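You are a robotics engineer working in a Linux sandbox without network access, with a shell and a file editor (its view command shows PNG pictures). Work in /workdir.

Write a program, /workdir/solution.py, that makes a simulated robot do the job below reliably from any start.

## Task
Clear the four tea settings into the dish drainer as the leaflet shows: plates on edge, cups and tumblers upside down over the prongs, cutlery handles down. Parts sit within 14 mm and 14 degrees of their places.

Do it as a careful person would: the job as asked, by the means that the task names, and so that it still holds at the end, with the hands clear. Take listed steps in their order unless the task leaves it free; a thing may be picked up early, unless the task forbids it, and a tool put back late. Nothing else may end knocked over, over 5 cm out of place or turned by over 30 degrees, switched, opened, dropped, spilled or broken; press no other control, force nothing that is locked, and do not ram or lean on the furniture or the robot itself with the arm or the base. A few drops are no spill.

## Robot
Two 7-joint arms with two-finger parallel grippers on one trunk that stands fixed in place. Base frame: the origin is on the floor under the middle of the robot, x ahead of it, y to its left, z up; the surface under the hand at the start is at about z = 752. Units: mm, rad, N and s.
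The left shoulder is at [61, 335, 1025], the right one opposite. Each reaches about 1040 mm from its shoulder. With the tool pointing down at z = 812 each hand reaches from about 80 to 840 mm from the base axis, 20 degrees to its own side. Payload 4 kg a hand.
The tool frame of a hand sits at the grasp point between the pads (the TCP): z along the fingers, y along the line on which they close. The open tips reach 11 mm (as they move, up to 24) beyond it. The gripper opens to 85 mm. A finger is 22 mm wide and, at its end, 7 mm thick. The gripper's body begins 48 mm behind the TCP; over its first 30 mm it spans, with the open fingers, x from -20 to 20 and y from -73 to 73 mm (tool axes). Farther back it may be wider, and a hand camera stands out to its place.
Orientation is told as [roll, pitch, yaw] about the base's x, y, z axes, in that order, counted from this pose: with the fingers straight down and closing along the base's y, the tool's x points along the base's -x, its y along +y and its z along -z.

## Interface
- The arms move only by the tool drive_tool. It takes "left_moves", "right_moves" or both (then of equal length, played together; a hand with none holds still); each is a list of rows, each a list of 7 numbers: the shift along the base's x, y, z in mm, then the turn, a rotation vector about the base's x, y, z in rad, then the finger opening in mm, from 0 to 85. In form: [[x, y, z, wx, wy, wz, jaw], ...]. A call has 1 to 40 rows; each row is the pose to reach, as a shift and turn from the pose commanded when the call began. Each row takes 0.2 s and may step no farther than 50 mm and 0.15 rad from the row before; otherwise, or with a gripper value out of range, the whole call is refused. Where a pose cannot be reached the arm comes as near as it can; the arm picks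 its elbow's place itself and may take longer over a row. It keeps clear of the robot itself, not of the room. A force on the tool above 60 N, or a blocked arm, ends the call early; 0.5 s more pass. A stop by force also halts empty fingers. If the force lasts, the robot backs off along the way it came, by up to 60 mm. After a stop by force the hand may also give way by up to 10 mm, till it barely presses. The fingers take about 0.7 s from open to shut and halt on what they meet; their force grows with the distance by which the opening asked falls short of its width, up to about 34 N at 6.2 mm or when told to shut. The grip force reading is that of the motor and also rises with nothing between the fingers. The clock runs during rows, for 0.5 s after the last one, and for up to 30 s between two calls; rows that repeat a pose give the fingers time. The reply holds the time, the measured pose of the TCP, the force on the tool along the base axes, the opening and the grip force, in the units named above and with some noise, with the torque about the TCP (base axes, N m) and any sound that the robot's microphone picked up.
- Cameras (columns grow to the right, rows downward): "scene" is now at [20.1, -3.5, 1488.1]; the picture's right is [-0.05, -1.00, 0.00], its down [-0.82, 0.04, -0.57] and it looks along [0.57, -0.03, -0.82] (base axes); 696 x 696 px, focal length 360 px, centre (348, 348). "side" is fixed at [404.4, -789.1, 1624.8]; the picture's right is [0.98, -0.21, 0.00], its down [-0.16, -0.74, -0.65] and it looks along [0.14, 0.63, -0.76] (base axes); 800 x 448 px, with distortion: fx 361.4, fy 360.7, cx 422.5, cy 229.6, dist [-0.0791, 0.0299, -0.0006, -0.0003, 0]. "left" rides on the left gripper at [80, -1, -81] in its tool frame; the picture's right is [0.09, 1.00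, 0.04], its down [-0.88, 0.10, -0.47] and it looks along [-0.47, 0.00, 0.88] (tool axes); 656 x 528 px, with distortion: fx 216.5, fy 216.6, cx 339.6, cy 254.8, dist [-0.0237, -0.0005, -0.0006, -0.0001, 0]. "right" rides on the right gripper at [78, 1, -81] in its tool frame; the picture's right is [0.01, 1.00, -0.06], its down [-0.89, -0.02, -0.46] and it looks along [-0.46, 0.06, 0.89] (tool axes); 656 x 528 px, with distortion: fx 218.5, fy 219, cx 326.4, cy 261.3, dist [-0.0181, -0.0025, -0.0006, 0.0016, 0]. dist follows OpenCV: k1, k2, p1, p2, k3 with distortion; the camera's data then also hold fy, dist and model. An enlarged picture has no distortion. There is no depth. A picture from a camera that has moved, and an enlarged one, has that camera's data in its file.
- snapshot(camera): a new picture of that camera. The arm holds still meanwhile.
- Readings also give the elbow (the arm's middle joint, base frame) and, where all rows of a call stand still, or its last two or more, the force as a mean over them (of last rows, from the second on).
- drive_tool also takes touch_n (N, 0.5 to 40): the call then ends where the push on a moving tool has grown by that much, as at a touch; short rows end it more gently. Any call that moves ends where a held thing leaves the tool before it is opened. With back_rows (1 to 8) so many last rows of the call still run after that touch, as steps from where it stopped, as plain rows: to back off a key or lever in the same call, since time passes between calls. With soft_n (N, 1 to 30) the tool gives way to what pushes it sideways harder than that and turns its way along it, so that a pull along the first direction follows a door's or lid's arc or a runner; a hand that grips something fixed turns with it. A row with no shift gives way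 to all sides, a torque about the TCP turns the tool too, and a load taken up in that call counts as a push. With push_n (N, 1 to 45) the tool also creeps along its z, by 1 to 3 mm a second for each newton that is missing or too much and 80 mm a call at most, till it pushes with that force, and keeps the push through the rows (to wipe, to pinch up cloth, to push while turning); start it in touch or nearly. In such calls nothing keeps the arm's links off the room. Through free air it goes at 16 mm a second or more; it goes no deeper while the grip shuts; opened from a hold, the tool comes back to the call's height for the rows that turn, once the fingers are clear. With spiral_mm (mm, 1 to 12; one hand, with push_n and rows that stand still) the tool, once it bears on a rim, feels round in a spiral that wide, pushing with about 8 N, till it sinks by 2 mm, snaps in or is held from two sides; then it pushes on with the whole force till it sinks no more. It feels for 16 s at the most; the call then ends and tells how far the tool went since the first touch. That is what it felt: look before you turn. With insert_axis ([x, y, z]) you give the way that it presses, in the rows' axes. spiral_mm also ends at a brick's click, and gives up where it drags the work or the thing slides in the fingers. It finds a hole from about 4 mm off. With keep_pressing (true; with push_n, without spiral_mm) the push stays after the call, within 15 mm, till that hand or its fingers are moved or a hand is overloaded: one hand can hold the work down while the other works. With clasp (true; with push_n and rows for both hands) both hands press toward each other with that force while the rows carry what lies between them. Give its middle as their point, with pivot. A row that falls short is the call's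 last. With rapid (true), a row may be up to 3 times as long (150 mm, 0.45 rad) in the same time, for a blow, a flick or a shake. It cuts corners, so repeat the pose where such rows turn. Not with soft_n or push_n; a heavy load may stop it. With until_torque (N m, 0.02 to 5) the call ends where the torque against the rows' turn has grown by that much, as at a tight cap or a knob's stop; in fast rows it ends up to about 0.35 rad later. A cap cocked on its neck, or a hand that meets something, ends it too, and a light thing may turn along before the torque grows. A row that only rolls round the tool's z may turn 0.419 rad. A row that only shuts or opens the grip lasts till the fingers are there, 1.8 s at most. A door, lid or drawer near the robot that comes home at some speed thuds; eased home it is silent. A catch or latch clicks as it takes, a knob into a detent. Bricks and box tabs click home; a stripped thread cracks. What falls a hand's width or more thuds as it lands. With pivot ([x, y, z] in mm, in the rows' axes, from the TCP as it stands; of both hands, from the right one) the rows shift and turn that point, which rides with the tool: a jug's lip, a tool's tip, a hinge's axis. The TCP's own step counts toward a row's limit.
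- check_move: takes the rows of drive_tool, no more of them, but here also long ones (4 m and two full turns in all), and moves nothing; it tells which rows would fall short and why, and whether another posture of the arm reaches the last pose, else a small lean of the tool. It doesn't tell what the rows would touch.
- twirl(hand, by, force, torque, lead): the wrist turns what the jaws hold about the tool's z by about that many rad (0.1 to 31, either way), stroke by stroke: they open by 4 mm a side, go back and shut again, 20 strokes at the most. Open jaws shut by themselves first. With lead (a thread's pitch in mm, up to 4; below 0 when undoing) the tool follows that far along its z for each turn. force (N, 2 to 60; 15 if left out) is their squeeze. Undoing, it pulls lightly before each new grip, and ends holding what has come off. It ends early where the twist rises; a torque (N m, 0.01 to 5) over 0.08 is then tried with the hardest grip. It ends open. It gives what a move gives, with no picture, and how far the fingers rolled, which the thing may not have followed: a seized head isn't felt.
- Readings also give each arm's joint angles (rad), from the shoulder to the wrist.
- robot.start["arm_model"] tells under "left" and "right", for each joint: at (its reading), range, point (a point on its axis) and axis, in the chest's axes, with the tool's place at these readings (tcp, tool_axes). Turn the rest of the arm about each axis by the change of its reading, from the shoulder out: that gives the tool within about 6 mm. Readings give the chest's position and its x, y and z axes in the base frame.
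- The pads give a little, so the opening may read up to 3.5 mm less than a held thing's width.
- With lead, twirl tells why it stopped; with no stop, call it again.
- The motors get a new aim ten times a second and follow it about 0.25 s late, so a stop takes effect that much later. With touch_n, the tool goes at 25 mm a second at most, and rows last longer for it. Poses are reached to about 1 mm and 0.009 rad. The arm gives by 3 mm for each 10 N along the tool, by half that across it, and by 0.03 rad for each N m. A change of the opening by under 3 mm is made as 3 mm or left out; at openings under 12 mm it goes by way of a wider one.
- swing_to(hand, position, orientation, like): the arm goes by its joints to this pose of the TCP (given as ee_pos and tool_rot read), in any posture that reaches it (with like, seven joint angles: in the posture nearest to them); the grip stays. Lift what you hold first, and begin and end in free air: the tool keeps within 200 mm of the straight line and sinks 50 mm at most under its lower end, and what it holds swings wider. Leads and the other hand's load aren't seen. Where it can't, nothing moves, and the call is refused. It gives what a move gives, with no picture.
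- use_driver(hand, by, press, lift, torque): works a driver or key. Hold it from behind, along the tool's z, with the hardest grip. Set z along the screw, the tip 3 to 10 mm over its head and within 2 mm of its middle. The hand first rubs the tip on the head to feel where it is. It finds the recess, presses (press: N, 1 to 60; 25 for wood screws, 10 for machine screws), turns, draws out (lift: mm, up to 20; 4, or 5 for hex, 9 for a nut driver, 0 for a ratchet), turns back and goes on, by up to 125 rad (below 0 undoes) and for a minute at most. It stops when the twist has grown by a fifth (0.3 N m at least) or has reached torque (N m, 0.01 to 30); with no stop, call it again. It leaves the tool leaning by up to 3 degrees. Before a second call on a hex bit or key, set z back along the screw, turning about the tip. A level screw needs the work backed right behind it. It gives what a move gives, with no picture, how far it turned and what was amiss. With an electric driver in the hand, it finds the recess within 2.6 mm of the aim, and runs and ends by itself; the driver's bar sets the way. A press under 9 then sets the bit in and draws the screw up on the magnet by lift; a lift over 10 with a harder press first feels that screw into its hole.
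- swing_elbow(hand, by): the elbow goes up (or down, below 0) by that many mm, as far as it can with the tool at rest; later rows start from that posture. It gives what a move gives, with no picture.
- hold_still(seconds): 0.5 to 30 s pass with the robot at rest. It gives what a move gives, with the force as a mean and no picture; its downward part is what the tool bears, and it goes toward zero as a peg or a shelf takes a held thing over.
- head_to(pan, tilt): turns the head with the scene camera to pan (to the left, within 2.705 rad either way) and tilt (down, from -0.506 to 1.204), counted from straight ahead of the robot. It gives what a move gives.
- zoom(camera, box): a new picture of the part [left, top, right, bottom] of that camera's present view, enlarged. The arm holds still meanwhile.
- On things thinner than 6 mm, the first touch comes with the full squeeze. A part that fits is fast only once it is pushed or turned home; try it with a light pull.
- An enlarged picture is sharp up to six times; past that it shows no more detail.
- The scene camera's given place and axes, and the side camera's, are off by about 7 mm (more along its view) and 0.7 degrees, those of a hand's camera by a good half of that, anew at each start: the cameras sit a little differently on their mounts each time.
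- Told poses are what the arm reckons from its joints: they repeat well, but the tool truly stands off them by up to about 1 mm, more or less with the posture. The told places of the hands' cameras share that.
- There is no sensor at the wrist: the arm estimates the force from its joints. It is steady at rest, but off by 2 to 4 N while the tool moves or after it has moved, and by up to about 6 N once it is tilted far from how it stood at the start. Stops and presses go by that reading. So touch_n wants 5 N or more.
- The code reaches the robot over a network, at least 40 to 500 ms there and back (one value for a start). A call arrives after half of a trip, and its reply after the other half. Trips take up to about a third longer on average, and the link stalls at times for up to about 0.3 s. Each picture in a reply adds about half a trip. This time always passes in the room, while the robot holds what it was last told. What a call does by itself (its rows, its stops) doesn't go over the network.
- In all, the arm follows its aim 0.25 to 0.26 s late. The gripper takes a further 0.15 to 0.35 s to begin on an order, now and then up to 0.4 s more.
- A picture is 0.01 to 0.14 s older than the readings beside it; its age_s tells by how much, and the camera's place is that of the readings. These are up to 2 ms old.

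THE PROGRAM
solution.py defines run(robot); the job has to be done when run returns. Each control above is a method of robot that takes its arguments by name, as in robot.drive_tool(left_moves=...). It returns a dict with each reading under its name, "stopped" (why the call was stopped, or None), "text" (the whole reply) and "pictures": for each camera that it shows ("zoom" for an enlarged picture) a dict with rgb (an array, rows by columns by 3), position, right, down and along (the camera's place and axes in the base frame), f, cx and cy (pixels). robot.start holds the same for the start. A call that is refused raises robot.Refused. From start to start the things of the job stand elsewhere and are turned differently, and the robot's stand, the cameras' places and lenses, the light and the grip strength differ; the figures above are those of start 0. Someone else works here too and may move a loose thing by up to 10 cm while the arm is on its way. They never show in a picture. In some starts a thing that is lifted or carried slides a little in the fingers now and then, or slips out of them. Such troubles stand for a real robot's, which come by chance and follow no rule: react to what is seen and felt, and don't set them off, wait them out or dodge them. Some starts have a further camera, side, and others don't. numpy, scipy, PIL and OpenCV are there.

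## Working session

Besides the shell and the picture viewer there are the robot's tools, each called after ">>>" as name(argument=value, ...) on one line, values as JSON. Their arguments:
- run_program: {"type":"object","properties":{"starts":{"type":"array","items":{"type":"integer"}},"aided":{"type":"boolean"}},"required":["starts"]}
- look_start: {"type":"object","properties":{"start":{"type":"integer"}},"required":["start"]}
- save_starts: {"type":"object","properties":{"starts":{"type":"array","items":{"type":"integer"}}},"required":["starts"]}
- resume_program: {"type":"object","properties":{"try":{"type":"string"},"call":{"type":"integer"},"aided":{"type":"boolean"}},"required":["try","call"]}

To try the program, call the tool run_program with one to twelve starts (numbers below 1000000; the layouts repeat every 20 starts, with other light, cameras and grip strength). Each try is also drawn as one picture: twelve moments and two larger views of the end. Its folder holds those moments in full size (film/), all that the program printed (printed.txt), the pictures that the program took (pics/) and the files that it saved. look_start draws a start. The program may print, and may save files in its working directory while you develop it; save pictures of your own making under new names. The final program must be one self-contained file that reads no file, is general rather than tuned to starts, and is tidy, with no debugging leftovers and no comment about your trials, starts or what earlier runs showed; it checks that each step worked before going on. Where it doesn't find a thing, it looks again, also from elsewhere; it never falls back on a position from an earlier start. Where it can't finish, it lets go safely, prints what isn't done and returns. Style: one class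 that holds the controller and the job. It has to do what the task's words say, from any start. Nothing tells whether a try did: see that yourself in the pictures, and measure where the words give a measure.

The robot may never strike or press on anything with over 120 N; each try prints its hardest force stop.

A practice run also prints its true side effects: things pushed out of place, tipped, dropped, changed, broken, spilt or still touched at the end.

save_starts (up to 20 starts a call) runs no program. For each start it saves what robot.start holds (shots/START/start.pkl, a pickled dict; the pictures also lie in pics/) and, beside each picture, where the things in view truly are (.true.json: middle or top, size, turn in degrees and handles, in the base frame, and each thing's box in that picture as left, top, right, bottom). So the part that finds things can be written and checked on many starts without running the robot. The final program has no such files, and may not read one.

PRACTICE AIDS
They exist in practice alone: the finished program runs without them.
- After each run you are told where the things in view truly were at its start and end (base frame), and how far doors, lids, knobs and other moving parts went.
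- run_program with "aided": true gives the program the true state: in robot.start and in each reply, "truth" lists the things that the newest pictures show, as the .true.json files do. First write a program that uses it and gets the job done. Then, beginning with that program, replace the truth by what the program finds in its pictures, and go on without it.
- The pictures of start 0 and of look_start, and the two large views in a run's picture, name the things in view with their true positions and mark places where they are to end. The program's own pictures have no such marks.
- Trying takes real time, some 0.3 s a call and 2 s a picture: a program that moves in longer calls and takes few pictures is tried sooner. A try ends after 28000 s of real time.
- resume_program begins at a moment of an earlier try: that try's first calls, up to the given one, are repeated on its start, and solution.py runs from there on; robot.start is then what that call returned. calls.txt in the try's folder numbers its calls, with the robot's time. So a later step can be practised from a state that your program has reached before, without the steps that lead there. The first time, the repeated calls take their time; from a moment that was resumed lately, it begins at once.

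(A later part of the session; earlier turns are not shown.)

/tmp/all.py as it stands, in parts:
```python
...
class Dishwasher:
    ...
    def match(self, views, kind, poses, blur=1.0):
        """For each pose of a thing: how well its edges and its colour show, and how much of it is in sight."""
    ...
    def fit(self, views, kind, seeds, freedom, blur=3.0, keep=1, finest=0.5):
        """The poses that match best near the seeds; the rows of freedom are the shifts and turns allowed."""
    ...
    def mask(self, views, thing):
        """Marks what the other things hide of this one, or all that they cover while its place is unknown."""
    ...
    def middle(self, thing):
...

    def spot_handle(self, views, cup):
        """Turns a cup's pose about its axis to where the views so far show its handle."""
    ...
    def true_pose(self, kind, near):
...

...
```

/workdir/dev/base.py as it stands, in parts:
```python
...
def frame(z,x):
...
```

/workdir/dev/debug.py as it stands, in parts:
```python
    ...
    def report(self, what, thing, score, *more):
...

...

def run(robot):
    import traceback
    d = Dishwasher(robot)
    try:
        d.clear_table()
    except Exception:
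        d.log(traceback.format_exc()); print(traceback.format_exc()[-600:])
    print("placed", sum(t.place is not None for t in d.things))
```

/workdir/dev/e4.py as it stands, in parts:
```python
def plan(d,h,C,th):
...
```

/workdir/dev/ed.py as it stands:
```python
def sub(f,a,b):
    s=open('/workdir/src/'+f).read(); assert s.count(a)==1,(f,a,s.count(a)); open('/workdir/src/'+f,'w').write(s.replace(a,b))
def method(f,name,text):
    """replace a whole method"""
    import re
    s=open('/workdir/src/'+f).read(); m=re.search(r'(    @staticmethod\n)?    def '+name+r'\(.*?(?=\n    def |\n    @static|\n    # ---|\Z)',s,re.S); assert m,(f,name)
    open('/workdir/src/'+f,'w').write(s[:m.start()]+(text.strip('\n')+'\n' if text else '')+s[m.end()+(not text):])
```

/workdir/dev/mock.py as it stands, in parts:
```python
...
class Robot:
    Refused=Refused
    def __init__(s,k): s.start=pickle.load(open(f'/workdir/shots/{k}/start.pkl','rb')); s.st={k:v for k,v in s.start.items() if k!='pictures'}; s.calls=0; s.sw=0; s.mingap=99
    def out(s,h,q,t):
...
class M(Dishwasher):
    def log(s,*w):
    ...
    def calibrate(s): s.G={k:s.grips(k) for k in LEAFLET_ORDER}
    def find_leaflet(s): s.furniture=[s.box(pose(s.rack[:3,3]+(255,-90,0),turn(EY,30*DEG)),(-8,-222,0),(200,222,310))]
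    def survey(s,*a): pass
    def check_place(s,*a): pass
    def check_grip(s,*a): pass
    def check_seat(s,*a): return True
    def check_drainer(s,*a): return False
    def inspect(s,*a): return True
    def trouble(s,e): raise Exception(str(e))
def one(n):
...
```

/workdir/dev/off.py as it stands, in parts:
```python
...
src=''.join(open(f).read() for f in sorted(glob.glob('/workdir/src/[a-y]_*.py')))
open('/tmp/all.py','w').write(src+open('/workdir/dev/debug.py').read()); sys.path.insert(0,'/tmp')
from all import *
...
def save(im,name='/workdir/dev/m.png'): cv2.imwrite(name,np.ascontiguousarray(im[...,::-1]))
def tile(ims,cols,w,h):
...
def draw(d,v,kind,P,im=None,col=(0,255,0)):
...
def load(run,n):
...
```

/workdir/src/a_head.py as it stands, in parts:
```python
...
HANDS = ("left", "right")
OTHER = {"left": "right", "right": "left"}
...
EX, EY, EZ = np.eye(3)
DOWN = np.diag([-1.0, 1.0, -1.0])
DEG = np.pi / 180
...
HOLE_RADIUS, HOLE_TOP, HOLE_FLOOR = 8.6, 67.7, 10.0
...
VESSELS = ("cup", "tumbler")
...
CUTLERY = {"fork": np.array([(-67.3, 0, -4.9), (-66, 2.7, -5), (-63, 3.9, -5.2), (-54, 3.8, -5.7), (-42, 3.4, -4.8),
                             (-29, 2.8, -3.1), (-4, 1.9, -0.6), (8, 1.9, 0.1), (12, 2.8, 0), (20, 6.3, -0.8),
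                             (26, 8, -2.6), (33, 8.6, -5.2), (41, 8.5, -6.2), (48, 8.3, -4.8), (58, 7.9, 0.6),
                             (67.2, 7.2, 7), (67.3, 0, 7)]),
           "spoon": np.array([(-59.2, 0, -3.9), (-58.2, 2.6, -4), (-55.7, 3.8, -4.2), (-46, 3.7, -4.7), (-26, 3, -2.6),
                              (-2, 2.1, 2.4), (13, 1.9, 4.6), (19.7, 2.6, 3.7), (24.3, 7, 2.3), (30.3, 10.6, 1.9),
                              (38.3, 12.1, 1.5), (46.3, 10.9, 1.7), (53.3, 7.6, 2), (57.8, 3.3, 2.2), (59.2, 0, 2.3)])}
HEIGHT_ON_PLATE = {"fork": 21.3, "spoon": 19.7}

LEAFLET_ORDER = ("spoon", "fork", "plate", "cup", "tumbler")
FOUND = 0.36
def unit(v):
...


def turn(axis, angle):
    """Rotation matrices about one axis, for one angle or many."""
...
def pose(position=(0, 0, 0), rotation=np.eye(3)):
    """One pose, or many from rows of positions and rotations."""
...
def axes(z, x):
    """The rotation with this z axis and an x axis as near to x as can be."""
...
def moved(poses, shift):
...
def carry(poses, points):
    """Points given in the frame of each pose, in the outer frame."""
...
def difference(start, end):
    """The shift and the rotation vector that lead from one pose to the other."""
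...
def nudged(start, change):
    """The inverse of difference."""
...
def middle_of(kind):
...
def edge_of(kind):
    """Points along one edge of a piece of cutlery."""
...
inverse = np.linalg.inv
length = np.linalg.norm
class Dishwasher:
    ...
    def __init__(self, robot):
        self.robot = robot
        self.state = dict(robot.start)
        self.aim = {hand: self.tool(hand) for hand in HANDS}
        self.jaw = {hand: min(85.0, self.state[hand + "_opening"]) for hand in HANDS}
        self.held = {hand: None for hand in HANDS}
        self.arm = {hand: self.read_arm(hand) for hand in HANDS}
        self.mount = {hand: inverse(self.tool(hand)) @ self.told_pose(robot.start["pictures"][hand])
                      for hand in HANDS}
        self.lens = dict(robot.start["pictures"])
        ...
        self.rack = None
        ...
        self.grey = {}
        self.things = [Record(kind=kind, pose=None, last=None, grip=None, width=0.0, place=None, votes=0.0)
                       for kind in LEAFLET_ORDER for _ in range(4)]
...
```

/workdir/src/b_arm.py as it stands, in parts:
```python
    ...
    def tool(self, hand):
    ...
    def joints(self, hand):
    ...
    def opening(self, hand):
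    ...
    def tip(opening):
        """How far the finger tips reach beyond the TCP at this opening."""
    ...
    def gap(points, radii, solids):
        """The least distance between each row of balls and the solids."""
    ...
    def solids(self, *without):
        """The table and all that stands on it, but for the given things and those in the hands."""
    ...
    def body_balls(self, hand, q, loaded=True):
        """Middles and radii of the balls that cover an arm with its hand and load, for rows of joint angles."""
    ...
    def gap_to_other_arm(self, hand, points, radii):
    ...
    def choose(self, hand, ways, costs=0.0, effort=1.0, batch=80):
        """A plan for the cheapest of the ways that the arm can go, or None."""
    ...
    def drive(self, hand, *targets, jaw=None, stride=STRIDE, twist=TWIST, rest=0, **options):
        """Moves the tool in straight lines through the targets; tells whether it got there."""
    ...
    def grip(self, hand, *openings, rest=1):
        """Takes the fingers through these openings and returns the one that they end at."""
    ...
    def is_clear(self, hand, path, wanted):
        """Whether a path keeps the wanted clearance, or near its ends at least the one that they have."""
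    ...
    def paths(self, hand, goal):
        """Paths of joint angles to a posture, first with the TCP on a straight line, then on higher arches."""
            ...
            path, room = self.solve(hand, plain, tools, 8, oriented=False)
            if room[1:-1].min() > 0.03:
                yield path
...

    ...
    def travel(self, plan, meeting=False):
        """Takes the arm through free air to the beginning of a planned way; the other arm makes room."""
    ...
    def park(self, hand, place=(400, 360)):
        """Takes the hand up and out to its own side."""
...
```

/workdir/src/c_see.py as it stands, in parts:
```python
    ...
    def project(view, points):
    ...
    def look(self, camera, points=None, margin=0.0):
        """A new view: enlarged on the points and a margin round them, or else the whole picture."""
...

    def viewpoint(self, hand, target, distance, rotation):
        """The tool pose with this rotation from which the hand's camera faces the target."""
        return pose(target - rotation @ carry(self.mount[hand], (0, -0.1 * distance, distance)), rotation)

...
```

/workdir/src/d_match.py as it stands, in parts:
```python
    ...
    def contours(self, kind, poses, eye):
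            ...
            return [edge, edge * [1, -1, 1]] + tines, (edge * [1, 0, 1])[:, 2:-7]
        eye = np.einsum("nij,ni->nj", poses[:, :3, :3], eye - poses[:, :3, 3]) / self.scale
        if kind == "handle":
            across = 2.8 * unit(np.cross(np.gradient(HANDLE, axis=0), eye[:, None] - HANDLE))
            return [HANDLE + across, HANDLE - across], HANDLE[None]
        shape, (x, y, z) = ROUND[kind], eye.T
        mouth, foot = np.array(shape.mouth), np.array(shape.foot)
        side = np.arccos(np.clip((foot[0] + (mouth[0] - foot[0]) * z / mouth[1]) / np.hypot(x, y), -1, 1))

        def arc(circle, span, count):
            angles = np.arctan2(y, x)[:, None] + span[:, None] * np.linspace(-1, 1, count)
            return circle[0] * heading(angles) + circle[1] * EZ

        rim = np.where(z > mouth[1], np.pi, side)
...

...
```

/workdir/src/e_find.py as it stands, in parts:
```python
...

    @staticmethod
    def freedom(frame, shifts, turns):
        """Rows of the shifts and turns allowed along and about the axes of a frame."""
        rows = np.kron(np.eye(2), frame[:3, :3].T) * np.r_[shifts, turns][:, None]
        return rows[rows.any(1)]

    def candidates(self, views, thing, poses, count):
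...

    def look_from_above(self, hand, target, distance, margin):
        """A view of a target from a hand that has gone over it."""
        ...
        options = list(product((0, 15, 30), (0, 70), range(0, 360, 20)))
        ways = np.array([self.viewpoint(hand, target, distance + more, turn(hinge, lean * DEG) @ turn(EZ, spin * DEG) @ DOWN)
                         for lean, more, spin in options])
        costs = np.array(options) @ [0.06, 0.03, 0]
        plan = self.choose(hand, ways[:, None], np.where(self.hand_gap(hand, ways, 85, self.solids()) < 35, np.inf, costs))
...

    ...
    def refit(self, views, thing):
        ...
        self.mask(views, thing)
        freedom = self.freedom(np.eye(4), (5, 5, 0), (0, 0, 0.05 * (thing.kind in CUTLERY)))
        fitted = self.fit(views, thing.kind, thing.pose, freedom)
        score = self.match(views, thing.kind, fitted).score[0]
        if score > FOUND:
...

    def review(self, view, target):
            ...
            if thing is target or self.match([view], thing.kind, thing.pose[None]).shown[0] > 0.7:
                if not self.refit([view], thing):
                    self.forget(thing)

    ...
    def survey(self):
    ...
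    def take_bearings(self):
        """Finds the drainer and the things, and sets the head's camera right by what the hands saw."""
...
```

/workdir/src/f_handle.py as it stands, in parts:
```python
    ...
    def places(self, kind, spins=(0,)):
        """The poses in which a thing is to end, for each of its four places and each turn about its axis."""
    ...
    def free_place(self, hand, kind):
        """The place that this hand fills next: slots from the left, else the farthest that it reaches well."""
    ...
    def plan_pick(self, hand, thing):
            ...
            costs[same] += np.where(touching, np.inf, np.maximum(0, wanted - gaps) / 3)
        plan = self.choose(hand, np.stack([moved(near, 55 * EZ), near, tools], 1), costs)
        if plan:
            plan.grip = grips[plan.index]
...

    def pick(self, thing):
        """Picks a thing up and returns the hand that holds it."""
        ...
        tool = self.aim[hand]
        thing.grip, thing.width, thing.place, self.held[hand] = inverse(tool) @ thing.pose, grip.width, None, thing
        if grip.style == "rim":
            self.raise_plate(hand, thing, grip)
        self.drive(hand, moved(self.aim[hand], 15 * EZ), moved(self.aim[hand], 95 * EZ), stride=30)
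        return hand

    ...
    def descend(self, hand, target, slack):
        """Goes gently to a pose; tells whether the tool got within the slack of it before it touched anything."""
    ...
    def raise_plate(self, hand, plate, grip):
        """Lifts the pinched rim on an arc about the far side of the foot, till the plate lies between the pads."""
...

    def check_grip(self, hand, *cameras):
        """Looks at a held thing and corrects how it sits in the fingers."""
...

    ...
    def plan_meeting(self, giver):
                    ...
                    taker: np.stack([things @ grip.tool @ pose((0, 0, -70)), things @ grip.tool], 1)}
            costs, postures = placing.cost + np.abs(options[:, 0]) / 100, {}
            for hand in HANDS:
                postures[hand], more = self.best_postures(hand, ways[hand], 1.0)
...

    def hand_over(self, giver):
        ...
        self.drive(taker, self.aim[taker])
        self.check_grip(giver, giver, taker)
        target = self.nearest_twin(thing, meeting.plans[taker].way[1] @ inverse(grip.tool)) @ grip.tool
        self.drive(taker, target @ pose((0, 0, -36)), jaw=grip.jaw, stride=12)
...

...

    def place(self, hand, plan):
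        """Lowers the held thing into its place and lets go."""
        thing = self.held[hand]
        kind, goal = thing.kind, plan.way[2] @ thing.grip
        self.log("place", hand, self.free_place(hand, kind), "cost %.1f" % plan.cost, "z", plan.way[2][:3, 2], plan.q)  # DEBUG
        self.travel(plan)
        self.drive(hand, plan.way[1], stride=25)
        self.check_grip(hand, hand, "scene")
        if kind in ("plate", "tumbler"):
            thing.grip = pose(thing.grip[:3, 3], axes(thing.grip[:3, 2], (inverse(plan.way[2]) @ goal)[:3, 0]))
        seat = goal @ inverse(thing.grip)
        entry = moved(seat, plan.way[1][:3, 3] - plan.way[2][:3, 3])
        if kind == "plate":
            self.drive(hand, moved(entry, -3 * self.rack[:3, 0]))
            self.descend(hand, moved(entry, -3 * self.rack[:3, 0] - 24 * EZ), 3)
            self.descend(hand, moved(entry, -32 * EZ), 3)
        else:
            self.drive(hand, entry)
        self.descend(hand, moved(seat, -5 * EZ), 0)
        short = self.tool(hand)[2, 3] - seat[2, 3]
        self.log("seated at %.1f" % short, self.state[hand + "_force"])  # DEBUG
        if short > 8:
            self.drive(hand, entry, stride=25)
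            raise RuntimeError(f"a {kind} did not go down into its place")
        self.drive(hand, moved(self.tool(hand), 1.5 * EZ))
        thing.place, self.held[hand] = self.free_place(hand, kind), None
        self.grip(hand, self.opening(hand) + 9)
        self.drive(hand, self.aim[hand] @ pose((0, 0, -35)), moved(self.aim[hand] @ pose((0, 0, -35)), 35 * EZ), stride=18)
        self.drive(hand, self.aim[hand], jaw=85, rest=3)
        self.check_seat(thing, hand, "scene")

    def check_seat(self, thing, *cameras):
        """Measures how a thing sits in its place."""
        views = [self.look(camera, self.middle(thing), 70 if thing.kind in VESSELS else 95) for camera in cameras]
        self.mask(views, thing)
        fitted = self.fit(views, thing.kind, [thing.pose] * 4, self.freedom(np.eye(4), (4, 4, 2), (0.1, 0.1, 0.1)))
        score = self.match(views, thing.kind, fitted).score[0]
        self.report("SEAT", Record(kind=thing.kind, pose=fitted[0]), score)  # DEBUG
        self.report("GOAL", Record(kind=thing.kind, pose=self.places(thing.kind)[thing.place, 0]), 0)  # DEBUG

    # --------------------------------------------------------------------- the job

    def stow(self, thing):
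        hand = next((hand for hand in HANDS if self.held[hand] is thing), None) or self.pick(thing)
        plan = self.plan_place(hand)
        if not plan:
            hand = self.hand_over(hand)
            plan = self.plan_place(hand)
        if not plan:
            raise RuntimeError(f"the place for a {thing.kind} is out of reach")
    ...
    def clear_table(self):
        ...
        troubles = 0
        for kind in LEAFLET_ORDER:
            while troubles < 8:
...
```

```bash
cd /workdir && python3 - <<'E'
import sys; sys.path.insert(0,'dev')
from ed import *
sub('a_head.py','HEIGHT_ON_PLATE = {"fork": 21.3, "spoon": 19.7}\n','HEIGHT_ON_PLATE = {"fork": 21.3, "spoon": 19.7}\nPLAY_AT_RIM = {"fork": 8.6, "spoon": 4.2}\n')
sub('a_head.py','place=None, votes=0.0)','place=None, votes=0.0, tries=0)')
method('e_find.py','refit','''
    def refit(self, views, thing, freedom, others=None):
        """Moves a thing to the best match near its pose or near other rough ones; tells whether there is one."""
        self.mask(views, thing)
        fitted = self.fit(views, thing.kind, [thing.pose] * (len(freedom) // 2), freedom)
        if others is not None:
            others = others.reshape(-1, 4, 4)
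            seeds = others[np.argsort(-self.match(views, thing.kind, others, 1.5).score)[:5]]
            fitted = np.r_[fitted, self.fit(views, thing.kind, seeds, freedom * 0.7, 1.5)]
        scores = self.match(views, thing.kind, fitted).score - 0.04 * np.arange(len(fitted))
        old = thing.pose  # DEBUG
        if scores.max() > FOUND:
            thing.pose = fitted[np.argmax(scores)]
            if thing.kind == "cup":
                self.spot_handle(views, thing)
        self.report("refit" if others is None else "FIT", thing, scores.max(), "d", difference(old @ pose(middle_of(thing.kind)), thing.pose @ pose(middle_of(thing.kind))) / [1, 1, 1, DEG, DEG, DEG], *([] if others is None else [np.argmax(scores)] + ["%.2f" % self.match([v], thing.kind, thing.pose[None]).score[0] for v in views]))  # DEBUG
        return scores.max() > FOUND
''')
sub('e_find.py','''                if not self.refit([view], thing):
''','''                freedom = self.freedom(np.eye(4), (5, 5, 0), (0, 0, 0.05 * (thing.kind in CUTLERY)))
                if not self.refit([view], thing, freedom):
''')
method('f_handle.py','check_grip','''
    def look_at(self, thing, *cameras):
        return [self.look(camera, self.middle(thing), 70 if thing.kind in VESSELS else 100) for camera in cameras]

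    def check_grip(self, hand, *cameras):
        """Looks at a held thing and corrects how it sits in the fingers."""
        thing = self.held[hand]
        self.drive(hand, self.aim[hand])
        pads = self.tool(hand) @ pose((0, 0, self.tip(thing.width) - 9))
        changes = np.array(list(product((-10, -5, 0, 5, 10), [0], (-8, -4, 0, 4, 8), [0], np.arange(-70, 71, 5) * DEG, [0])))
        slid = pads @ nudged(np.eye(4), changes) @ inverse(pads) @ thing.pose
        freedom = self.freedom(pads, (4, 1, 4), (0.03, 0.1, 0.03))
        if thing.kind == "plate":
            freedom = self.freedom(thing.pose, (5, 5, 4), (0.07, 0.07, 0))
        seen = self.refit(self.look_at(thing, *cameras, "scene"), thing, freedom, slid)
        thing.grip = inverse(self.tool(hand)) @ thing.pose
        return seen
''')
sub('f_handle.py','self.check_grip(giver, giver, taker)','self.check_grip(giver, giver, taker)')
sub('f_handle.py','''            costs, postures = placing.cost + np.abs(options[:, 0]) / 100, {}
''','''            sideways = np.abs(ways[giver][:, 0, :3, 1] @ unit(things[0, :3, 3] - self.lens["scene"]["position"]))
            costs, postures = placing.cost + np.abs(options[:, 0]) / 100 + 8 * np.maximum(0, 0.6 - sideways) * (
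                thing.kind in CUTLERY), {}
''')
method('f_handle.py','place','''
    def place(self, hand, plan):
        """Lowers the held thing into its place and lets go."""
        thing = self.held[hand]
        kind, goal, right = thing.kind, plan.way[2] @ thing.grip, self.rack[:3, 0]
        self.log("place", hand, self.free_place(hand, kind), "cost %.1f" % plan.cost, "z", plan.way[2][:3, 2], plan.q)  # DEBUG
        self.travel(plan)
        self.drive(hand, plan.way[1], stride=25)
        self.check_grip(hand, hand)
        if kind in ("plate", "tumbler"):
            thing.grip = pose(thing.grip[:3, 3], axes(thing.grip[:3, 2], (inverse(plan.way[2]) @ goal)[:3, 0]))
        if length(difference(goal @ inverse(thing.grip), plan.way[2])[3:]) > 15 * DEG:
            self.drive(hand, plan.way[0])
            raise RuntimeError(f"a {kind} has turned in the fingers")
        above = moved(goal, plan.way[1][:3, 3] - plan.way[2][:3, 3])
        lean, push, touch = self.experiment()  # DEBUG
        if kind in CUTLERY:
            end = self.scale * CUTLERY[kind][0]
            rim = pose((end[0] + self.scale * (HOLE_TOP - HOLE_FLOOR), 0, 0))
            leaning = rim @ pose((0, 0, self.scale * PLAY_AT_RIM[kind] + push), turn(EY, -lean * DEG)) @ inverse(rim)
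            above = moved(above @ leaning, carry(above, end * EX) - carry(above @ leaning, end))
            goal = goal @ leaning
        entry, seat = above @ inverse(thing.grip), goal @ inverse(thing.grip)
        if kind == "plate":
            self.drive(hand, moved(entry, -3 * right))
            self.descend(hand, moved(entry, -3 * right - 24 * EZ), 3)
            self.descend(hand, moved(entry, -32 * EZ), 3)
        else:
            self.drive(hand, entry)
        if kind in CUTLERY and touch < 9:
            self.descend(hand, moved(seat, touch * EZ), 0)
        else:
            self.descend(hand, moved(seat, -5 * EZ), 0)
        short = self.tool(hand)[2, 3] - seat[2, 3]
        self.log("seated at %.1f" % short, self.state[hand + "_force"], (lean, push, touch))  # DEBUG
        if short > 8:
            self.drive(hand, entry, plan.way[0], stride=25)
            raise RuntimeError(f"a {kind} did not go down into its place")
        if kind not in CUTLERY or touch == 9:
            self.drive(hand, moved(self.tool(hand), 1.5 * EZ))
        thing.place, self.held[hand] = self.free_place(hand, kind), None
        self.grip(hand, self.opening(hand) + 9)
        self.drive(hand, self.aim[hand] @ pose((0, 0, -35)), stride=18)
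        self.drive(hand, moved(self.aim[hand], 60 * EZ), rest=2)
        self.check_seat(thing, hand, "scene")
''')
method('f_handle.py','check_seat','''
    def check_seat(self, thing, *cameras):
        """Measures how a thing sits in its place."""
        kind, goal = thing.kind, self.places(thing.kind)[thing.place, 0]
        if kind in CUTLERY:
            tries = product([0], (-6, 0, 6), (-6, 0, 6), np.arange(0, 360, 20) * DEG, *[(-0.2, -0.1, 0, 0.1, 0.2)] * 2)
            tries = np.array(list(tries))
            others = goal @ nudged(pose(rotation=turn(EX, tries[:, 3])), tries * [1, 1, 1, 0, 1, 1])
        else:
            centre = pose(self.scale * middle_of(kind))
            tries = np.array(list(product(*[(-7, 0, 7)] * 3, *[(-0.12, 0, 0.12)] * 2, [0])))
            others = thing.pose @ centre @ nudged(np.eye(4), tries) @ inverse(centre)
        turns = (0.2, 0.06, 0.06) if kind in CUTLERY else (0.07, 0.07, 0)
        self.refit(self.look_at(thing, *cameras), thing, self.freedom(thing.pose, (3, 3, 3), turns), others)
        error = difference(self.nearest_twin(kind, goal, thing.pose), thing.pose)
        error[:3] = self.middle(thing) - carry(goal, self.scale * middle_of(kind))
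        self.log("SEAT", kind, thing.place, error[:3] @ self.rack[:3, :3], error[3:] @ self.rack[:3, :3] / DEG)  # DEBUG
''')
method('f_handle.py','nearest_twin','''
    @staticmethod
    def nearest_twin(kind, frame, other):
        """A thing's pose; for one that is round all over, turned about its axis to be nearest to another."""
        return pose(frame[:3, 3], axes(frame[:3, 2], other[:3, 0])) if kind in ("plate", "tumbler") else frame
''')
sub('f_handle.py','self.nearest_twin(thing, meeting','self.nearest_twin(thing.kind, thing.pose, meeting')
sub('f_handle.py','''        if kind in ("plate", "tumbler"):
            thing.grip = pose(thing.grip[:3, 3], axes(thing.grip[:3, 2], (inverse(plan.way[2]) @ goal)[:3, 0]))
''','''        thing.grip = self.nearest_twin(kind, thing.grip, inverse(plan.way[2]) @ goal)
''')
sub('f_handle.py','for kind in LEAFLET_ORDER:','for kind in self.order():')
s=open('dev/debug.py').read()
s=s.replace('''    def trouble(''','''    def order(self):
        return ORDER

    def experiment(self):
        r = np.random.default_rng(int(self.state["clock"] * 100))
        return int(r.choice([3, 6])), float(r.choice([-0.5, 1.5])), int(r.choice([0, 3, 9]))

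    def trouble(''').replace('def run(robot)','ORDER = LEAFLET_ORDER\n\n\ndef run(robot)')
open('dev/debug.py','w').write(s)
s=open('dev/mock.py').read()
s=s.replace("    def survey(s,*a): pass\n","    def survey(s,*a): pass\n    def take_bearings(s):\n        for h in HANDS: s.park(h)\n        s.calibrate(); s.find_leaflet()\n").replace("def check_grip(s,*a): pass","def check_grip(s,*a): return True")
open('dev/mock.py','w').write(s)
E
sh build.sh; cd dev; export OMP_NUM_THREADS=1 OPENBLAS_NUM_THREADS=1; python3 -W ignore mock.py 0 4; cat > t5.py <<'E'
from off import *
import re
# replay the seat checks
for run in sys.argv[1:]:
    for l in open(f'/workdir/runs/{run}/log.txt'):
        m=re.search(r'v(\d+) +GOAL (\S+).*?\[(.*?)\]',l)
        if not m: continue
        n=int(m[1]); V=[load(run,k) for k in range(n-1,n+1)]; d=V[-1][0]; it=iter([v for _,v in V]); c=np.array([float(x) for x in m[3].split()])
        d.look=lambda *a:next(it); d.nview=n
        d.log=lambda *a:print(' '.join(str(x) for x in a)[:150])
        np.set_printoptions(precision=0)
        d.check_seat(min([t for t in d.things if t.pose is not None],key=lambda t:length(d.middle(t)-c)),'a','b')
E
time python3 -W ignore t5.py 017_start4
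```

```text
0 [556. -52.] placed 8/19 clock 418 swing 35 calls 197 cpu 11 Exception: the left arm finds no free way
1 [505.   3.] placed 20/20 clock 1002 swing 45 calls 471 cpu 40 
2 [546. -58.] placed 19/19 clock 946 swing 69 calls 445 cpu 36 
3 [600. -10.] placed 20/20 clock 987 swing 35 calls 468 cpu 40 
  v27 FIT spoon 0.49 [429.  45. 824.] y90 t97 | err [-0.  2.  4.] y74 t97  [ 4.  0. -0.] d [ 1.  7.  2. -7.  0.  2.] 0 0.36 0.66
SEAT spoon 3 [-6.  2.  3.] [-1. -7.  3.]
  v35 FIT spoon 0.60 [426.  88. 820.] y62 t96 | err [-1.  0. -1.] y55 t95  [-0. -0.  0.] d [ 4.  5. -2. -7.  4. -0.] 0 0.55 0.65
SEAT spoon 2 [-5.  6. -0.] [-5. -6. -0.]
  v43 FIT spoon 0.37 [412. 172. 825.] y27 t93 | err [-4. -7.  7.] y41 t67  [ 9.  9. -3.] d [ 5.  1.  2. -4.  8. -1.] 0 0.35 0.39
SEAT spoon 0 [-0.  5.  5.] [-8. -3. -1.]
  v51 FIT spoon 0.35 [414. 126. 823.] y83 t90 | err [-13.  38.   2.] y55 t95  [ 3.  6. -0.] d [0. 0. 0. 0. 0. 0.] 1 -0.10 0.47
SEAT spoon 1 [ 0. -0.  3.] [-0. -0.  0.]
  v59 FIT fork 0.43 [478.  38. 835.] y-114 t88 | err [-1. -0.  6.] y-70 t82  [2. 3. 0.] d [ 2. -8.  0.  3. -2. 27.] 0 0.35 0.52
SEAT fork 3 [8. 1. 6.] [ 3.  3. 26.]
  v67 FIT fork 0.48 [463.  97. 826.] y80 t99 | err [-6. -3. -1.] y94 t101  [-5.  4. -1.] d [ -7.   7.  -4. -12.   6.  27.] 1 0.21 0.67
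SEAT fork 2 [-8. -5. -3.] [ -7. -11.  28.]
  v75 FIT fork 0.81 [455. 191. 829.] y96 t100 | err [-1.  2.  3.] y97 t101  [ 1.  8. -2.] d [ -1.  13.  -2. -10.  -1.  -1.] 0 0.72 0.90
SEAT fork 0 [-12.   0.  -0.] [ -0. -10.  -1.]
real	0m4.078s
user	0m3.783s
sys	0m0.232s
```

```bash
cd /workdir/dev; export OMP_NUM_THREADS=1 OPENBLAS_NUM_THREADS=1; python3 -W ignore mock.py 0 1 v; tail -3 /tmp/mock0.txt; cat > t6.py <<'E'
from off import *
ims=[]
for run,n,k in (('017_start4',27,'spoon'),('017_start4',35,'spoon'),('017_start4',75,'fork'),('017_start2',35,'spoon')):
    d,v=load(run,n); t=min([t for t in d.things if t.kind==k and t.place is not None],key=lambda t:length(d.project(v,d.middle(t))-np.array(v.rgb.shape[1::-1])/2))
    d.mask([v],t); P=d.fit([v],k,[t.pose]*6,d.freedom(t.pose,(1,3,3),(.1,.06,.06)))[0]
    c=d.project(v,carry(P,(25,0,0))).astype(int); r=int(45*v.focal[0]/length(P[:3,3]-v.pose[:3,3]))
    for im in (np.clip(v.rgb*1.2,0,255),draw(d,v,k,P)): ims.append(im[c[1]-r:c[1]+r,c[0]-r:c[0]+r])
save(tile(ims,4,400,400))
E
python3 -W ignore t6.py
```

```text
0 [556. -52.] placed 8/19 clock 418 swing 35 calls 197 cpu 11 02, in place
    self.travel(plan)
    ~~~~~~~~~~~^^^^^^
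  File "/tmp/all.py", line 544, in travel
    raise RuntimeError(f"the {hand} arm finds no free way")
RuntimeError: the left arm finds no free way

During handling of the above exception, another exception occurred:

Traceback (most recent call last):
  File "/workdir/dev/mock.py", line 53, in one
    try: d.clear_table()
         ~~~~~~~~~~~~~^^
  File "/tmp/all.py", line 1389, in clear_table
    self.trouble(trouble)  # DEBUG
    ~~~~~~~~~~~~^^^^^^^^^
  File "/workdir/dev/mock.py", line 38, in trouble
    def trouble(s,e): raise Exception(str(e))
                      ^^^^^^^^^^^^^^^^^^^^^^^
Exception: the left arm finds no free way

414 gripped 4.0 want 4.0 [0.0, 0.0, 0.0]
418 place left 1 cost 3.1 z [ 0.4  0.2 -0.9] [ 0.6  0.6 -0.2  1.   0.5  1.4 -0.7]
418 TROUBLE the left arm finds no free way
```

View /workdir/dev/m.png

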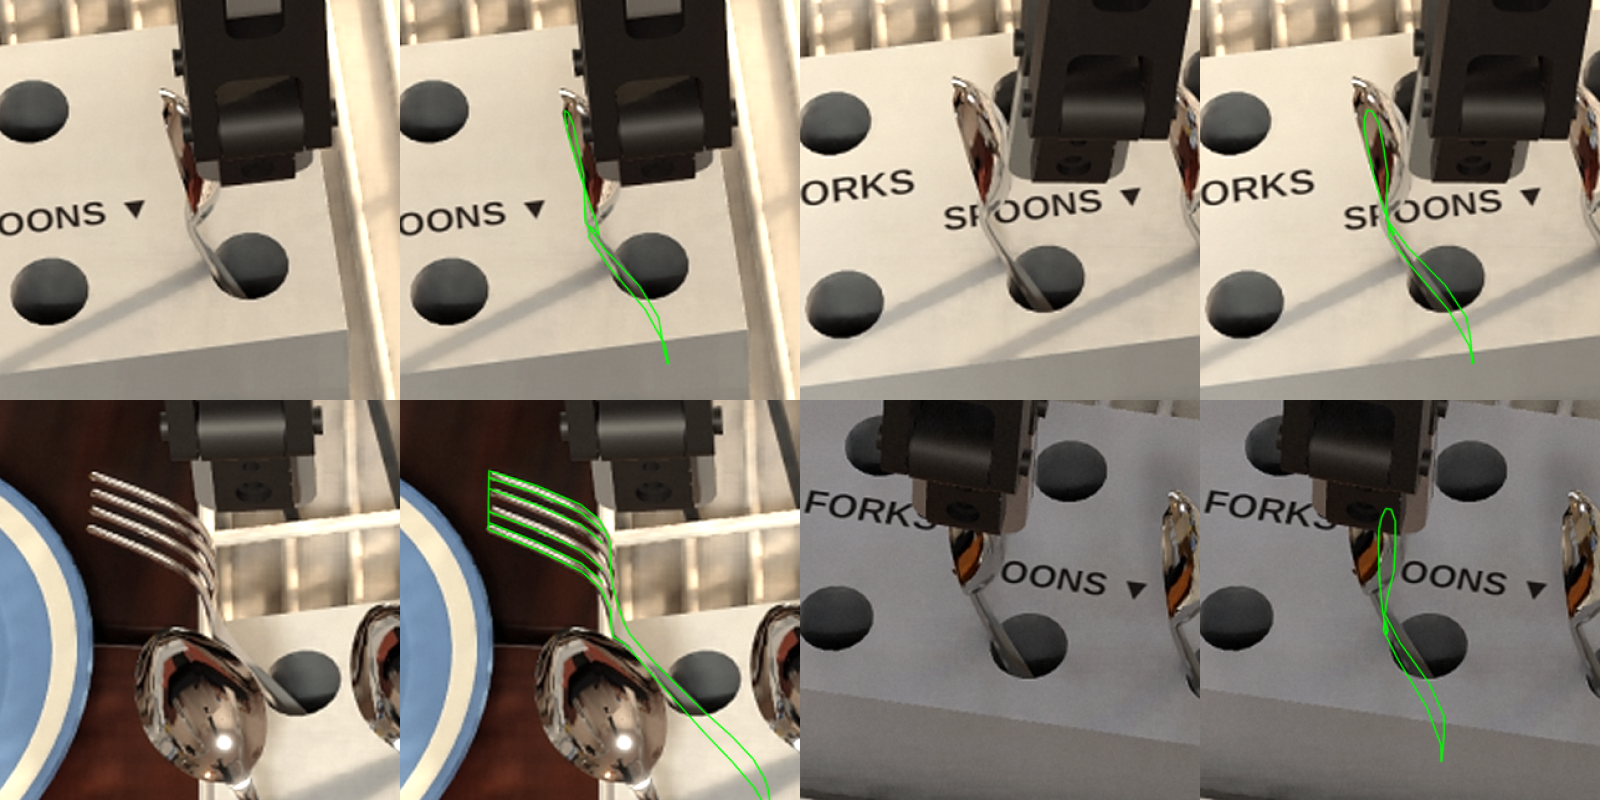

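```bash
cd /workdir && python3 - <<'E'
import sys; sys.path.insert(0,'dev')
from ed import *
sub('a_head.py','HEIGHT_ON_PLATE =','''# The back of the spoon's bowl is what this map makes of the unit sphere below z = -0.6.
BOWL = np.array([(24.6, 0, 0, 39.5), (0, 15.1, 0, 0), (3.0, 0, 18.0, 13.8), (0, 0, 0, 1)])
HEIGHT_ON_PLATE =''')
sub('d_match.py','''        if kind in CUTLERY:
            edge = edge_of(kind)[None]
            tines = [edge[:, -7:-1] * [1, part, 1] for part in (-0.76, -0.39, 0.39, 0.76)] * (kind == "fork")
            return [edge, edge * [1, -1, 1]] + tines, (edge * [1, 0, 1])[:, 2:-7]
        eye = np.einsum("nij,ni->nj", poses[:, :3, :3], eye - poses[:, :3, 3]) / self.scale
''','''        eye = np.einsum("nij,ni->nj", poses[:, :3, :3], eye - poses[:, :3, 3]) / self.scale
        if kind in CUTLERY:
            edge = np.tile(edge_of(kind), (len(poses), 1, 1))
            head = [edge[:, -7:-1] * [1, part, 1] for part in (-0.76, -0.39, 0.39, 0.76)]
            if kind == "spoon":
                sight = unit(carry(inverse(BOWL), eye))[:, None]
                level = unit(np.cross(sight, EZ))
                down = np.cross(sight, level)
                angles = np.arccos(0.6 / np.maximum(0.6, -down[..., 2:])) * np.linspace(-1, 1, 9)[:, None]
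                head = [carry(BOWL, np.cos(angles) * down + np.sin(angles) * level)]
            return [edge, edge * [1, -1, 1]] + head, (edge * [1, 0, 1])[:, 2:-7]
''')
E
cd dev; cat > t7.py <<'E'
from off import *
import re, all as A
S=[]
for run in ('017_start0','017_start2','017_start4'):
    for l in open(f'/workdir/runs/{run}/log.txt'):
        m=re.search(r'v(\d+) +(in hand \S+|GOAL) spoon.*?\[(.*?)\]',l)
        if not m or (m[2]=='GOAL' and int(m[1])>36): continue
        n=int(m[1]); V=[load(run,k) for k in (n-1,n)]; d=V[1][0]; V=[v for _,v in V]; c=np.array([float(x) for x in m[3].split()])
        t=min([t for t in d.things if t.pose is not None],key=lambda t:length(d.middle(t)-c))
        if m[2]=='GOAL':
            for k in range(n+5,n+20):
                e,v=load(run,k); p=d.project(v,d.middle(t)+35*EZ)
                if (p>60).all() and (p<np.array(v.rgb.shape[1::-1])-60).all() and len(V)<6: V.append(v)
        d.mask(V,t); S.append([d,V,t.pose])
print(len(S),[len(s[1]) for s in S])
R=CUTLERY['spoon']; R[7:,2]=[1.5,.8,1.6,2.8,4,5.1,5.7,5.9]
def total(b): return np.mean([d.match(V,'spoon',P[None],b).score[0] for d,V,P in S])
for it,(b,st) in enumerate(((1.2,.8),(1,.6),(.8,.4),(.6,.3),(.5,.2),(.5,.2))):
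    for s in S: d,V,P=s; s[2]=d.fit(V,'spoon',[P]*(4 if it==0 else 1),d.freedom(P,(3,3,3),(.06,.06,.06))*(1 if it==0 else .4),3 if it==0 else 1)[0]
    cur=total(b); print(it,cur)
    for arr,idx in [(R,(slice(0,3),2))]+[(R,(k,2)) for k in range(3,15)]+[(R,(slice(12,15),2))]+[(R,(k,1)) for k in range(2,14)]+[(A.BOWL,i) for i in ((0,0),(0,3),(1,1),(2,0),(2,2),(2,3))]:
        for sg in (1,-1):
            e=sg*st*(.4 if idx[1]==1 else 1); arr[idx]+=e; t=total(b)
            if t>cur+2e-4: cur=t; break
            arr[idx]-=e
print(cur,R.round(1).tolist(),A.BOWL.round(1).tolist())
ims=[]
for d,V,P in S:
    t=d.true_pose('spoon',P[:3,3])
    if t and length(P[:3,3]-t['centre'])<12: print(((P[:3,3]-t['centre'])@P[:3,:3]).round(1),round(np.arccos(P[2,2])/DEG-t['tilt']),end='; ')
    if len(V)>2:
        for v in V[-2:]:
            c=d.project(v,carry(P,(25,0,0))); r=int(40*v.focal[0]/length(P[:3,3]-v.pose[:3,3]))
            ims.append(cv2.getRectSubPix(draw(d,v,'spoon',P),(2*r,2*r),(float(c[0]),float(c[1]))))
save(tile(ims[:12],6,290,290))
E
time python3 -W ignore t7.py
```

```text
30 [2, 2, 6, 2, 2, 6, 2, 2, 2, 2, 2, 2, 6, 2, 2, 6, 2, 2, 2, 2, 2, 2, 6, 2, 2, 6, 2, 2, 2, 2]
0 0.5834036892842042
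1 0.6148902404859273
2 0.5659267744642121
3 0.5141848164284911
4 0.5110421624161667
5 0.5113149866424342
0.5113149866424342 [[-59.2, 0.0, -3.9], [-58.2, 2.6, -4.0], [-55.7, 3.2, -4.2], [-46.0, 3.4, -4.7], [-26.0, 2.7, -2.6], [-2.0, 1.8, 2.4], [13.0, 1.7, 3.8], [19.7, 2.6, 2.1], [24.3, 7.0, 1.6], [30.3, 10.9, 2.4], [38.3, 12.1, 2.8], [46.3, 10.9, 4.0], [53.3, 7.9, 4.3], [57.8, 3.9, 4.9], [59.2, 0.0, 3.4]] [[23.8, 0.0, 0.0, 40.3], [0.0, 14.8, 0.0, 0.0], [2.2, 0.0, 17.2, 13.8], [0.0, 0.0, 0.0, 1.0]]
[ 1.2  0.3 -1.3] 1; [2.1 1.6 1.8] 1; [ 5.6 -3.  -1. ] 4; [-2.2  0.5  1.9] -3; [2.2 1.3 0.3] 0; [-1.9  2.2  3.7] -6; [ 1.4 -1.2  0.2] -1; [-0.5  0.5  0.4] 1; [ 0.  -1.5 -0.2] 0; [ 1.2 -0.3  0.6] 0; [1.7 0.2 0.9] -2; [-0.9  1.9  2.9] -3; [ 0.4 -1.1  0.6] 1; [2.1 0.  1.6] -3; [-0.7 -0.7  5.4] -6; [-2.3 -0.6 -1.2] 0; [-0.3 -1.2 -1. ] 0; [-1.3 -0.   0.1] 0; [ 1.4 -0.6  1.1] -2; [-1.4  1.3  1.5] 0; [ 0.8 -0.8 -0.2] 1; [ 0.1 -0.6  1.4] -2; [ 0.7 -0.4 -1.1] 0; [-0.8 -0.4 -0.7] 0; 
real	0m34.512s
user	0m31.607s
sys	0m3.058s
```

View /workdir/dev/m.png

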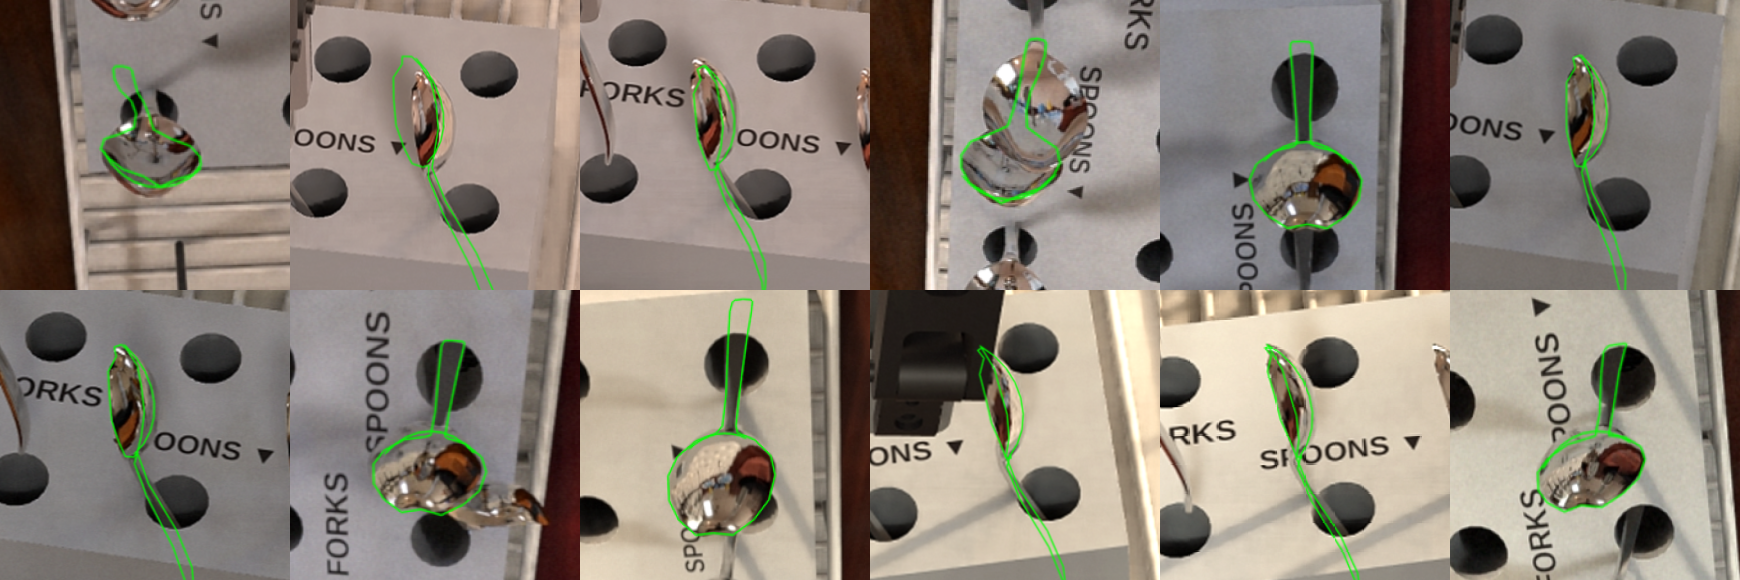

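```bash
cd /workdir/dev; export OMP_NUM_THREADS=1 OPENBLAS_NUM_THREADS=1; cat > t8.py <<'E'
import mock
from mock import *
old=M.travel
def travel(s,plan,meeting=False):
    try: old(s,plan,meeting)
    except RuntimeError:
        print(s.joints(plan.hand),plan.q,s.tool(plan.hand)[:3,3],plan.way[0][:3,3],s.tool(OTHER[plan.hand])[:3,3])
        for p in s.paths(plan.hand,plan.q):
            b=s.body_balls(plan.hand,p); print(s.is_clear(plan.hand,p,8),s.gap(*b,s.solids())[::3].round(), s.gap(*b,s.furniture).min().round(), s.gap_to_other_arm(plan.hand,*b).min().round())
        raise
M.travel=travel
print(one(int(sys.argv[1])))
E
python3 -W ignore t8.py 0
```

```text
[-0.2  0.5 -0.8  1.8  1.1  0.9  3.1] [ 0.6  0.6 -0.2  1.   0.5  1.4 -0.7] [579.6 262.2 959.9] [ 591.7   54.  1082.5] [ 400.  -360.  1023.2]
False [67. 69. 73. 78. 86. 95. 95. 84. 76. 58. 42. 29. 18. 12.  7.  5.  5.  1. 10. 28.] 195.0 240.0
0 [556. -52.] placed 8/19 clock 418 swing 35 calls 197 cpu 10 Exception: the left arm finds no free way
```

```bash
cd /workdir && python3 - <<'E'
import sys; sys.path.insert(0,'dev')
from ed import *
sub('a_head.py','''(-2, 2.1, 2.4), (13, 1.9, 4.6), (19.7, 2.6, 3.7), (24.3, 7, 2.3), (30.3, 10.6, 1.9),
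                              (38.3, 12.1, 1.5), (46.3, 10.9, 1.7), (53.3, 7.6, 2), (57.8, 3.3, 2.2), (59.2, 0, 2.3)])}''',
'''(-2, 2, 2.4), (13, 1.8, 3.8), (19.7, 2.6, 2.1), (24.3, 7, 1.6), (30.3, 10.8, 2.2),
                              (38.3, 12.1, 2.8), (46.3, 10.9, 3.8), (53.3, 7.8, 4.6), (57.8, 3.6, 5.3), (59.2, 0, 5.5)])}''')
sub('a_head.py','[(24.6, 0, 0, 39.5), (0, 15.1, 0, 0), (3.0, 0, 18.0, 13.8)','[(23.8, 0, 0, 40.3), (0, 14.8, 0, 0), (2.2, 0, 17.2, 13.3)')
sub('b_arm.py','if room[1:-1].min() > 0.03:','if room[1:-1].min() > min(0.03, room[0] - 0.03):')
sub('f_handle.py','''        plan = self.choose(hand, np.stack([moved(near, 55 * EZ), near, tools], 1), costs)
''','''        lifted = moved(tools, np.array([self.lift(thing, grip)[-1] for grip in grips]).reshape(-1, 3))
        plan = self.choose(hand, np.stack([moved(near, 55 * EZ), near, tools, lifted], 1), costs)
''')
method('f_handle.py','raise_plate','''
    @staticmethod
    def lift(thing, grip):
        """The shifts that lift a thing; a lying plate first rises about its far side till it is between the pads."""
        shifts = [4 * EZ]
        if thing.kind == "plate" and thing.pose[2, 2] > 0.8:
            shifts = [125 * (np.sin(a) * EZ + (np.cos(a) - 1) * thing.pose[:3, :3] @ grip.out)
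                      for a in np.linspace(0, grip.tilt - 20 * DEG, 5)[1:]]
        return shifts + [shifts[-1] + 12 * EZ, shifts[-1] + 95 * EZ]

    def pinched_plate(self, grip):
        """The pose in the tool frame that a plate takes when its rim lies flat between the pads."""
        under = -EY * np.sign(grip.tool[2, 1])
        normal = -np.cos(16.5 * DEG) * under - np.sin(16.5 * DEG) * EZ
        middle = -13.1 * under + (self.scale * 74.7 + (12.5 if grip.tilt < 80 * DEG else 2.5)) * EZ
        return pose(middle - 9.3 * normal, axes(normal, -EZ))
''')
sub('f_handle.py','''        thing.grip, thing.width, thing.place, self.held[hand] = inverse(tool) @ thing.pose, grip.width, None, thing
        if grip.style == "rim":
            self.raise_plate(hand, thing, grip)
        self.drive(hand, moved(self.aim[hand], 15 * EZ), moved(self.aim[hand], 95 * EZ), stride=30)
''','''        rising = moved(tool, np.array(self.lift(thing, grip)))
        thing.grip = self.pinched_plate(grip) if grip.style == "rim" else inverse(tool) @ thing.pose
        thing.width, thing.place, self.held[hand] = grip.width, None, thing
        self.drive(hand, *rising[:-1], stride=12)
        self.drive(hand, rising[-1], stride=30)
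''')
sub('c_see.py','''    def viewpoint(self, hand, target, distance, rotation):
        """The tool pose with this rotation from which the hand's camera faces the target."""
        return pose(target - rotation @ carry(self.mount[hand], (0, -0.1 * distance, distance)), rotation)''',
'''    def viewpoint(self, hand, target, distance, rotation, row=-0.1):
        """The tool pose with this rotation from which the hand's camera shows the target at that height."""
        return pose(target - rotation @ carry(self.mount[hand], (0, row * distance, distance)), rotation)''')
sub('e_find.py','def look_from_above(self, hand, target, distance, margin):','def look_from_above(self, hand, target, distance, margin, row=-0.1):')
sub('e_find.py','''        ways = np.array([self.viewpoint(hand, target, distance + more, turn(hinge, lean * DEG) @ turn(EZ, spin * DEG) @ DOWN)
''','''        ways = np.array([self.viewpoint(hand, target, distance + more,
                                        turn(hinge, lean * DEG) @ turn(EZ, spin * DEG) @ DOWN, row)
''')
sub('f_handle.py','''        self.drive(hand, moved(self.aim[hand], 60 * EZ), rest=2)
        self.check_seat(thing, hand, "scene")''','''        self.drive(hand, moved(self.aim[hand], 45 * EZ))
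        self.check_seat(hand, thing)''')
sub('f_handle.py','def check_seat(self, thing, *cameras):','def check_seat(self, hand, thing):')
sub('f_handle.py','''        self.refit(self.look_at(thing, *cameras), thing, self.freedom(thing.pose, (3, 3, 3), turns), others)
''','''        views = [self.look_from_above(hand, self.middle(thing) + 20 * EZ, 240, 100, 0.2)] + self.look_at(thing, "scene")
        self.refit(views, thing, self.freedom(thing.pose, (0.7 if kind in CUTLERY else 3, 3, 3), turns), others)
''')
s=open('dev/debug.py').read()
s=s.replace('''        d.clear_table()
''','''        if d.layout() == 20: d.explore()
        else: d.clear_table()
''').replace('''        return ORDER
''','''        return VESSELS if self.layout() < 4 and not hasattr(self, "lines") else LEAFLET_ORDER[:3] if not hasattr(self, "lines") else LEAFLET_ORDER

    def layout(self):
        p = np.r_[self.robot.start["left_ee_pos"], self.robot.start["right_ee_pos"], self.robot.start["pictures"]["scene"]["position"]]
        d = length(np.array(STARTS) - p, axis=1)
        return int(np.argmin(d)) if d.min() < 0.6 else 20

    def explore(self):
        self.take_bearings()
        for kind, side in (("spoon", 1), ("fork", -1)):
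            thing = next(t for t in self.things if t.kind == kind and t.pose[1, 3] * side > 0)
            hand = self.pick(thing); other = OTHER[hand]
            eye = np.array(self.lens["scene"]["position"]); at = np.array([400, side * 60, 1230.])
            for face in (1, 2):
                ways = []
                for a, f in product(range(0, 360, 15), (1, -1)):
                    R = axes(f * unit(at - eye), EY) @ turn(EZ, a * DEG)
                    ways.append(pose(at, R @ turn(EX, 90 * DEG) if face == 1 else R @ turn(EX, 50 * DEG)) @ inverse(thing.grip))
                self.travel(self.choose(hand, np.array(ways)[:, None]))
                self.check_grip(hand, hand)
            self.park(hand)
''')
import pickle,numpy as np
S=[]
for k in range(10):
    st=pickle.load(open(f'shots/{k}/start.pkl','rb')); S.append(np.r_[st['left_ee_pos'],st['right_ee_pos'],st['pictures']['scene']['position']].round(1).tolist())
s=s.replace('ORDER = LEAFLET_ORDER\n','STARTS = '+str(S)+'\n')
open('dev/debug.py','w').write(s)
E
sh build.sh; cd dev; export OMP_NUM_THREADS=1 OPENBLAS_NUM_THREADS=1; python3 -W ignore mock.py 0 2
```

```text
0 [556. -52.] placed 19/19 clock 948 swing 43 calls 455 cpu 33 
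1 [505.   3.] placed 20/20 clock 1011 swing 46 calls 487 cpu 37 
```

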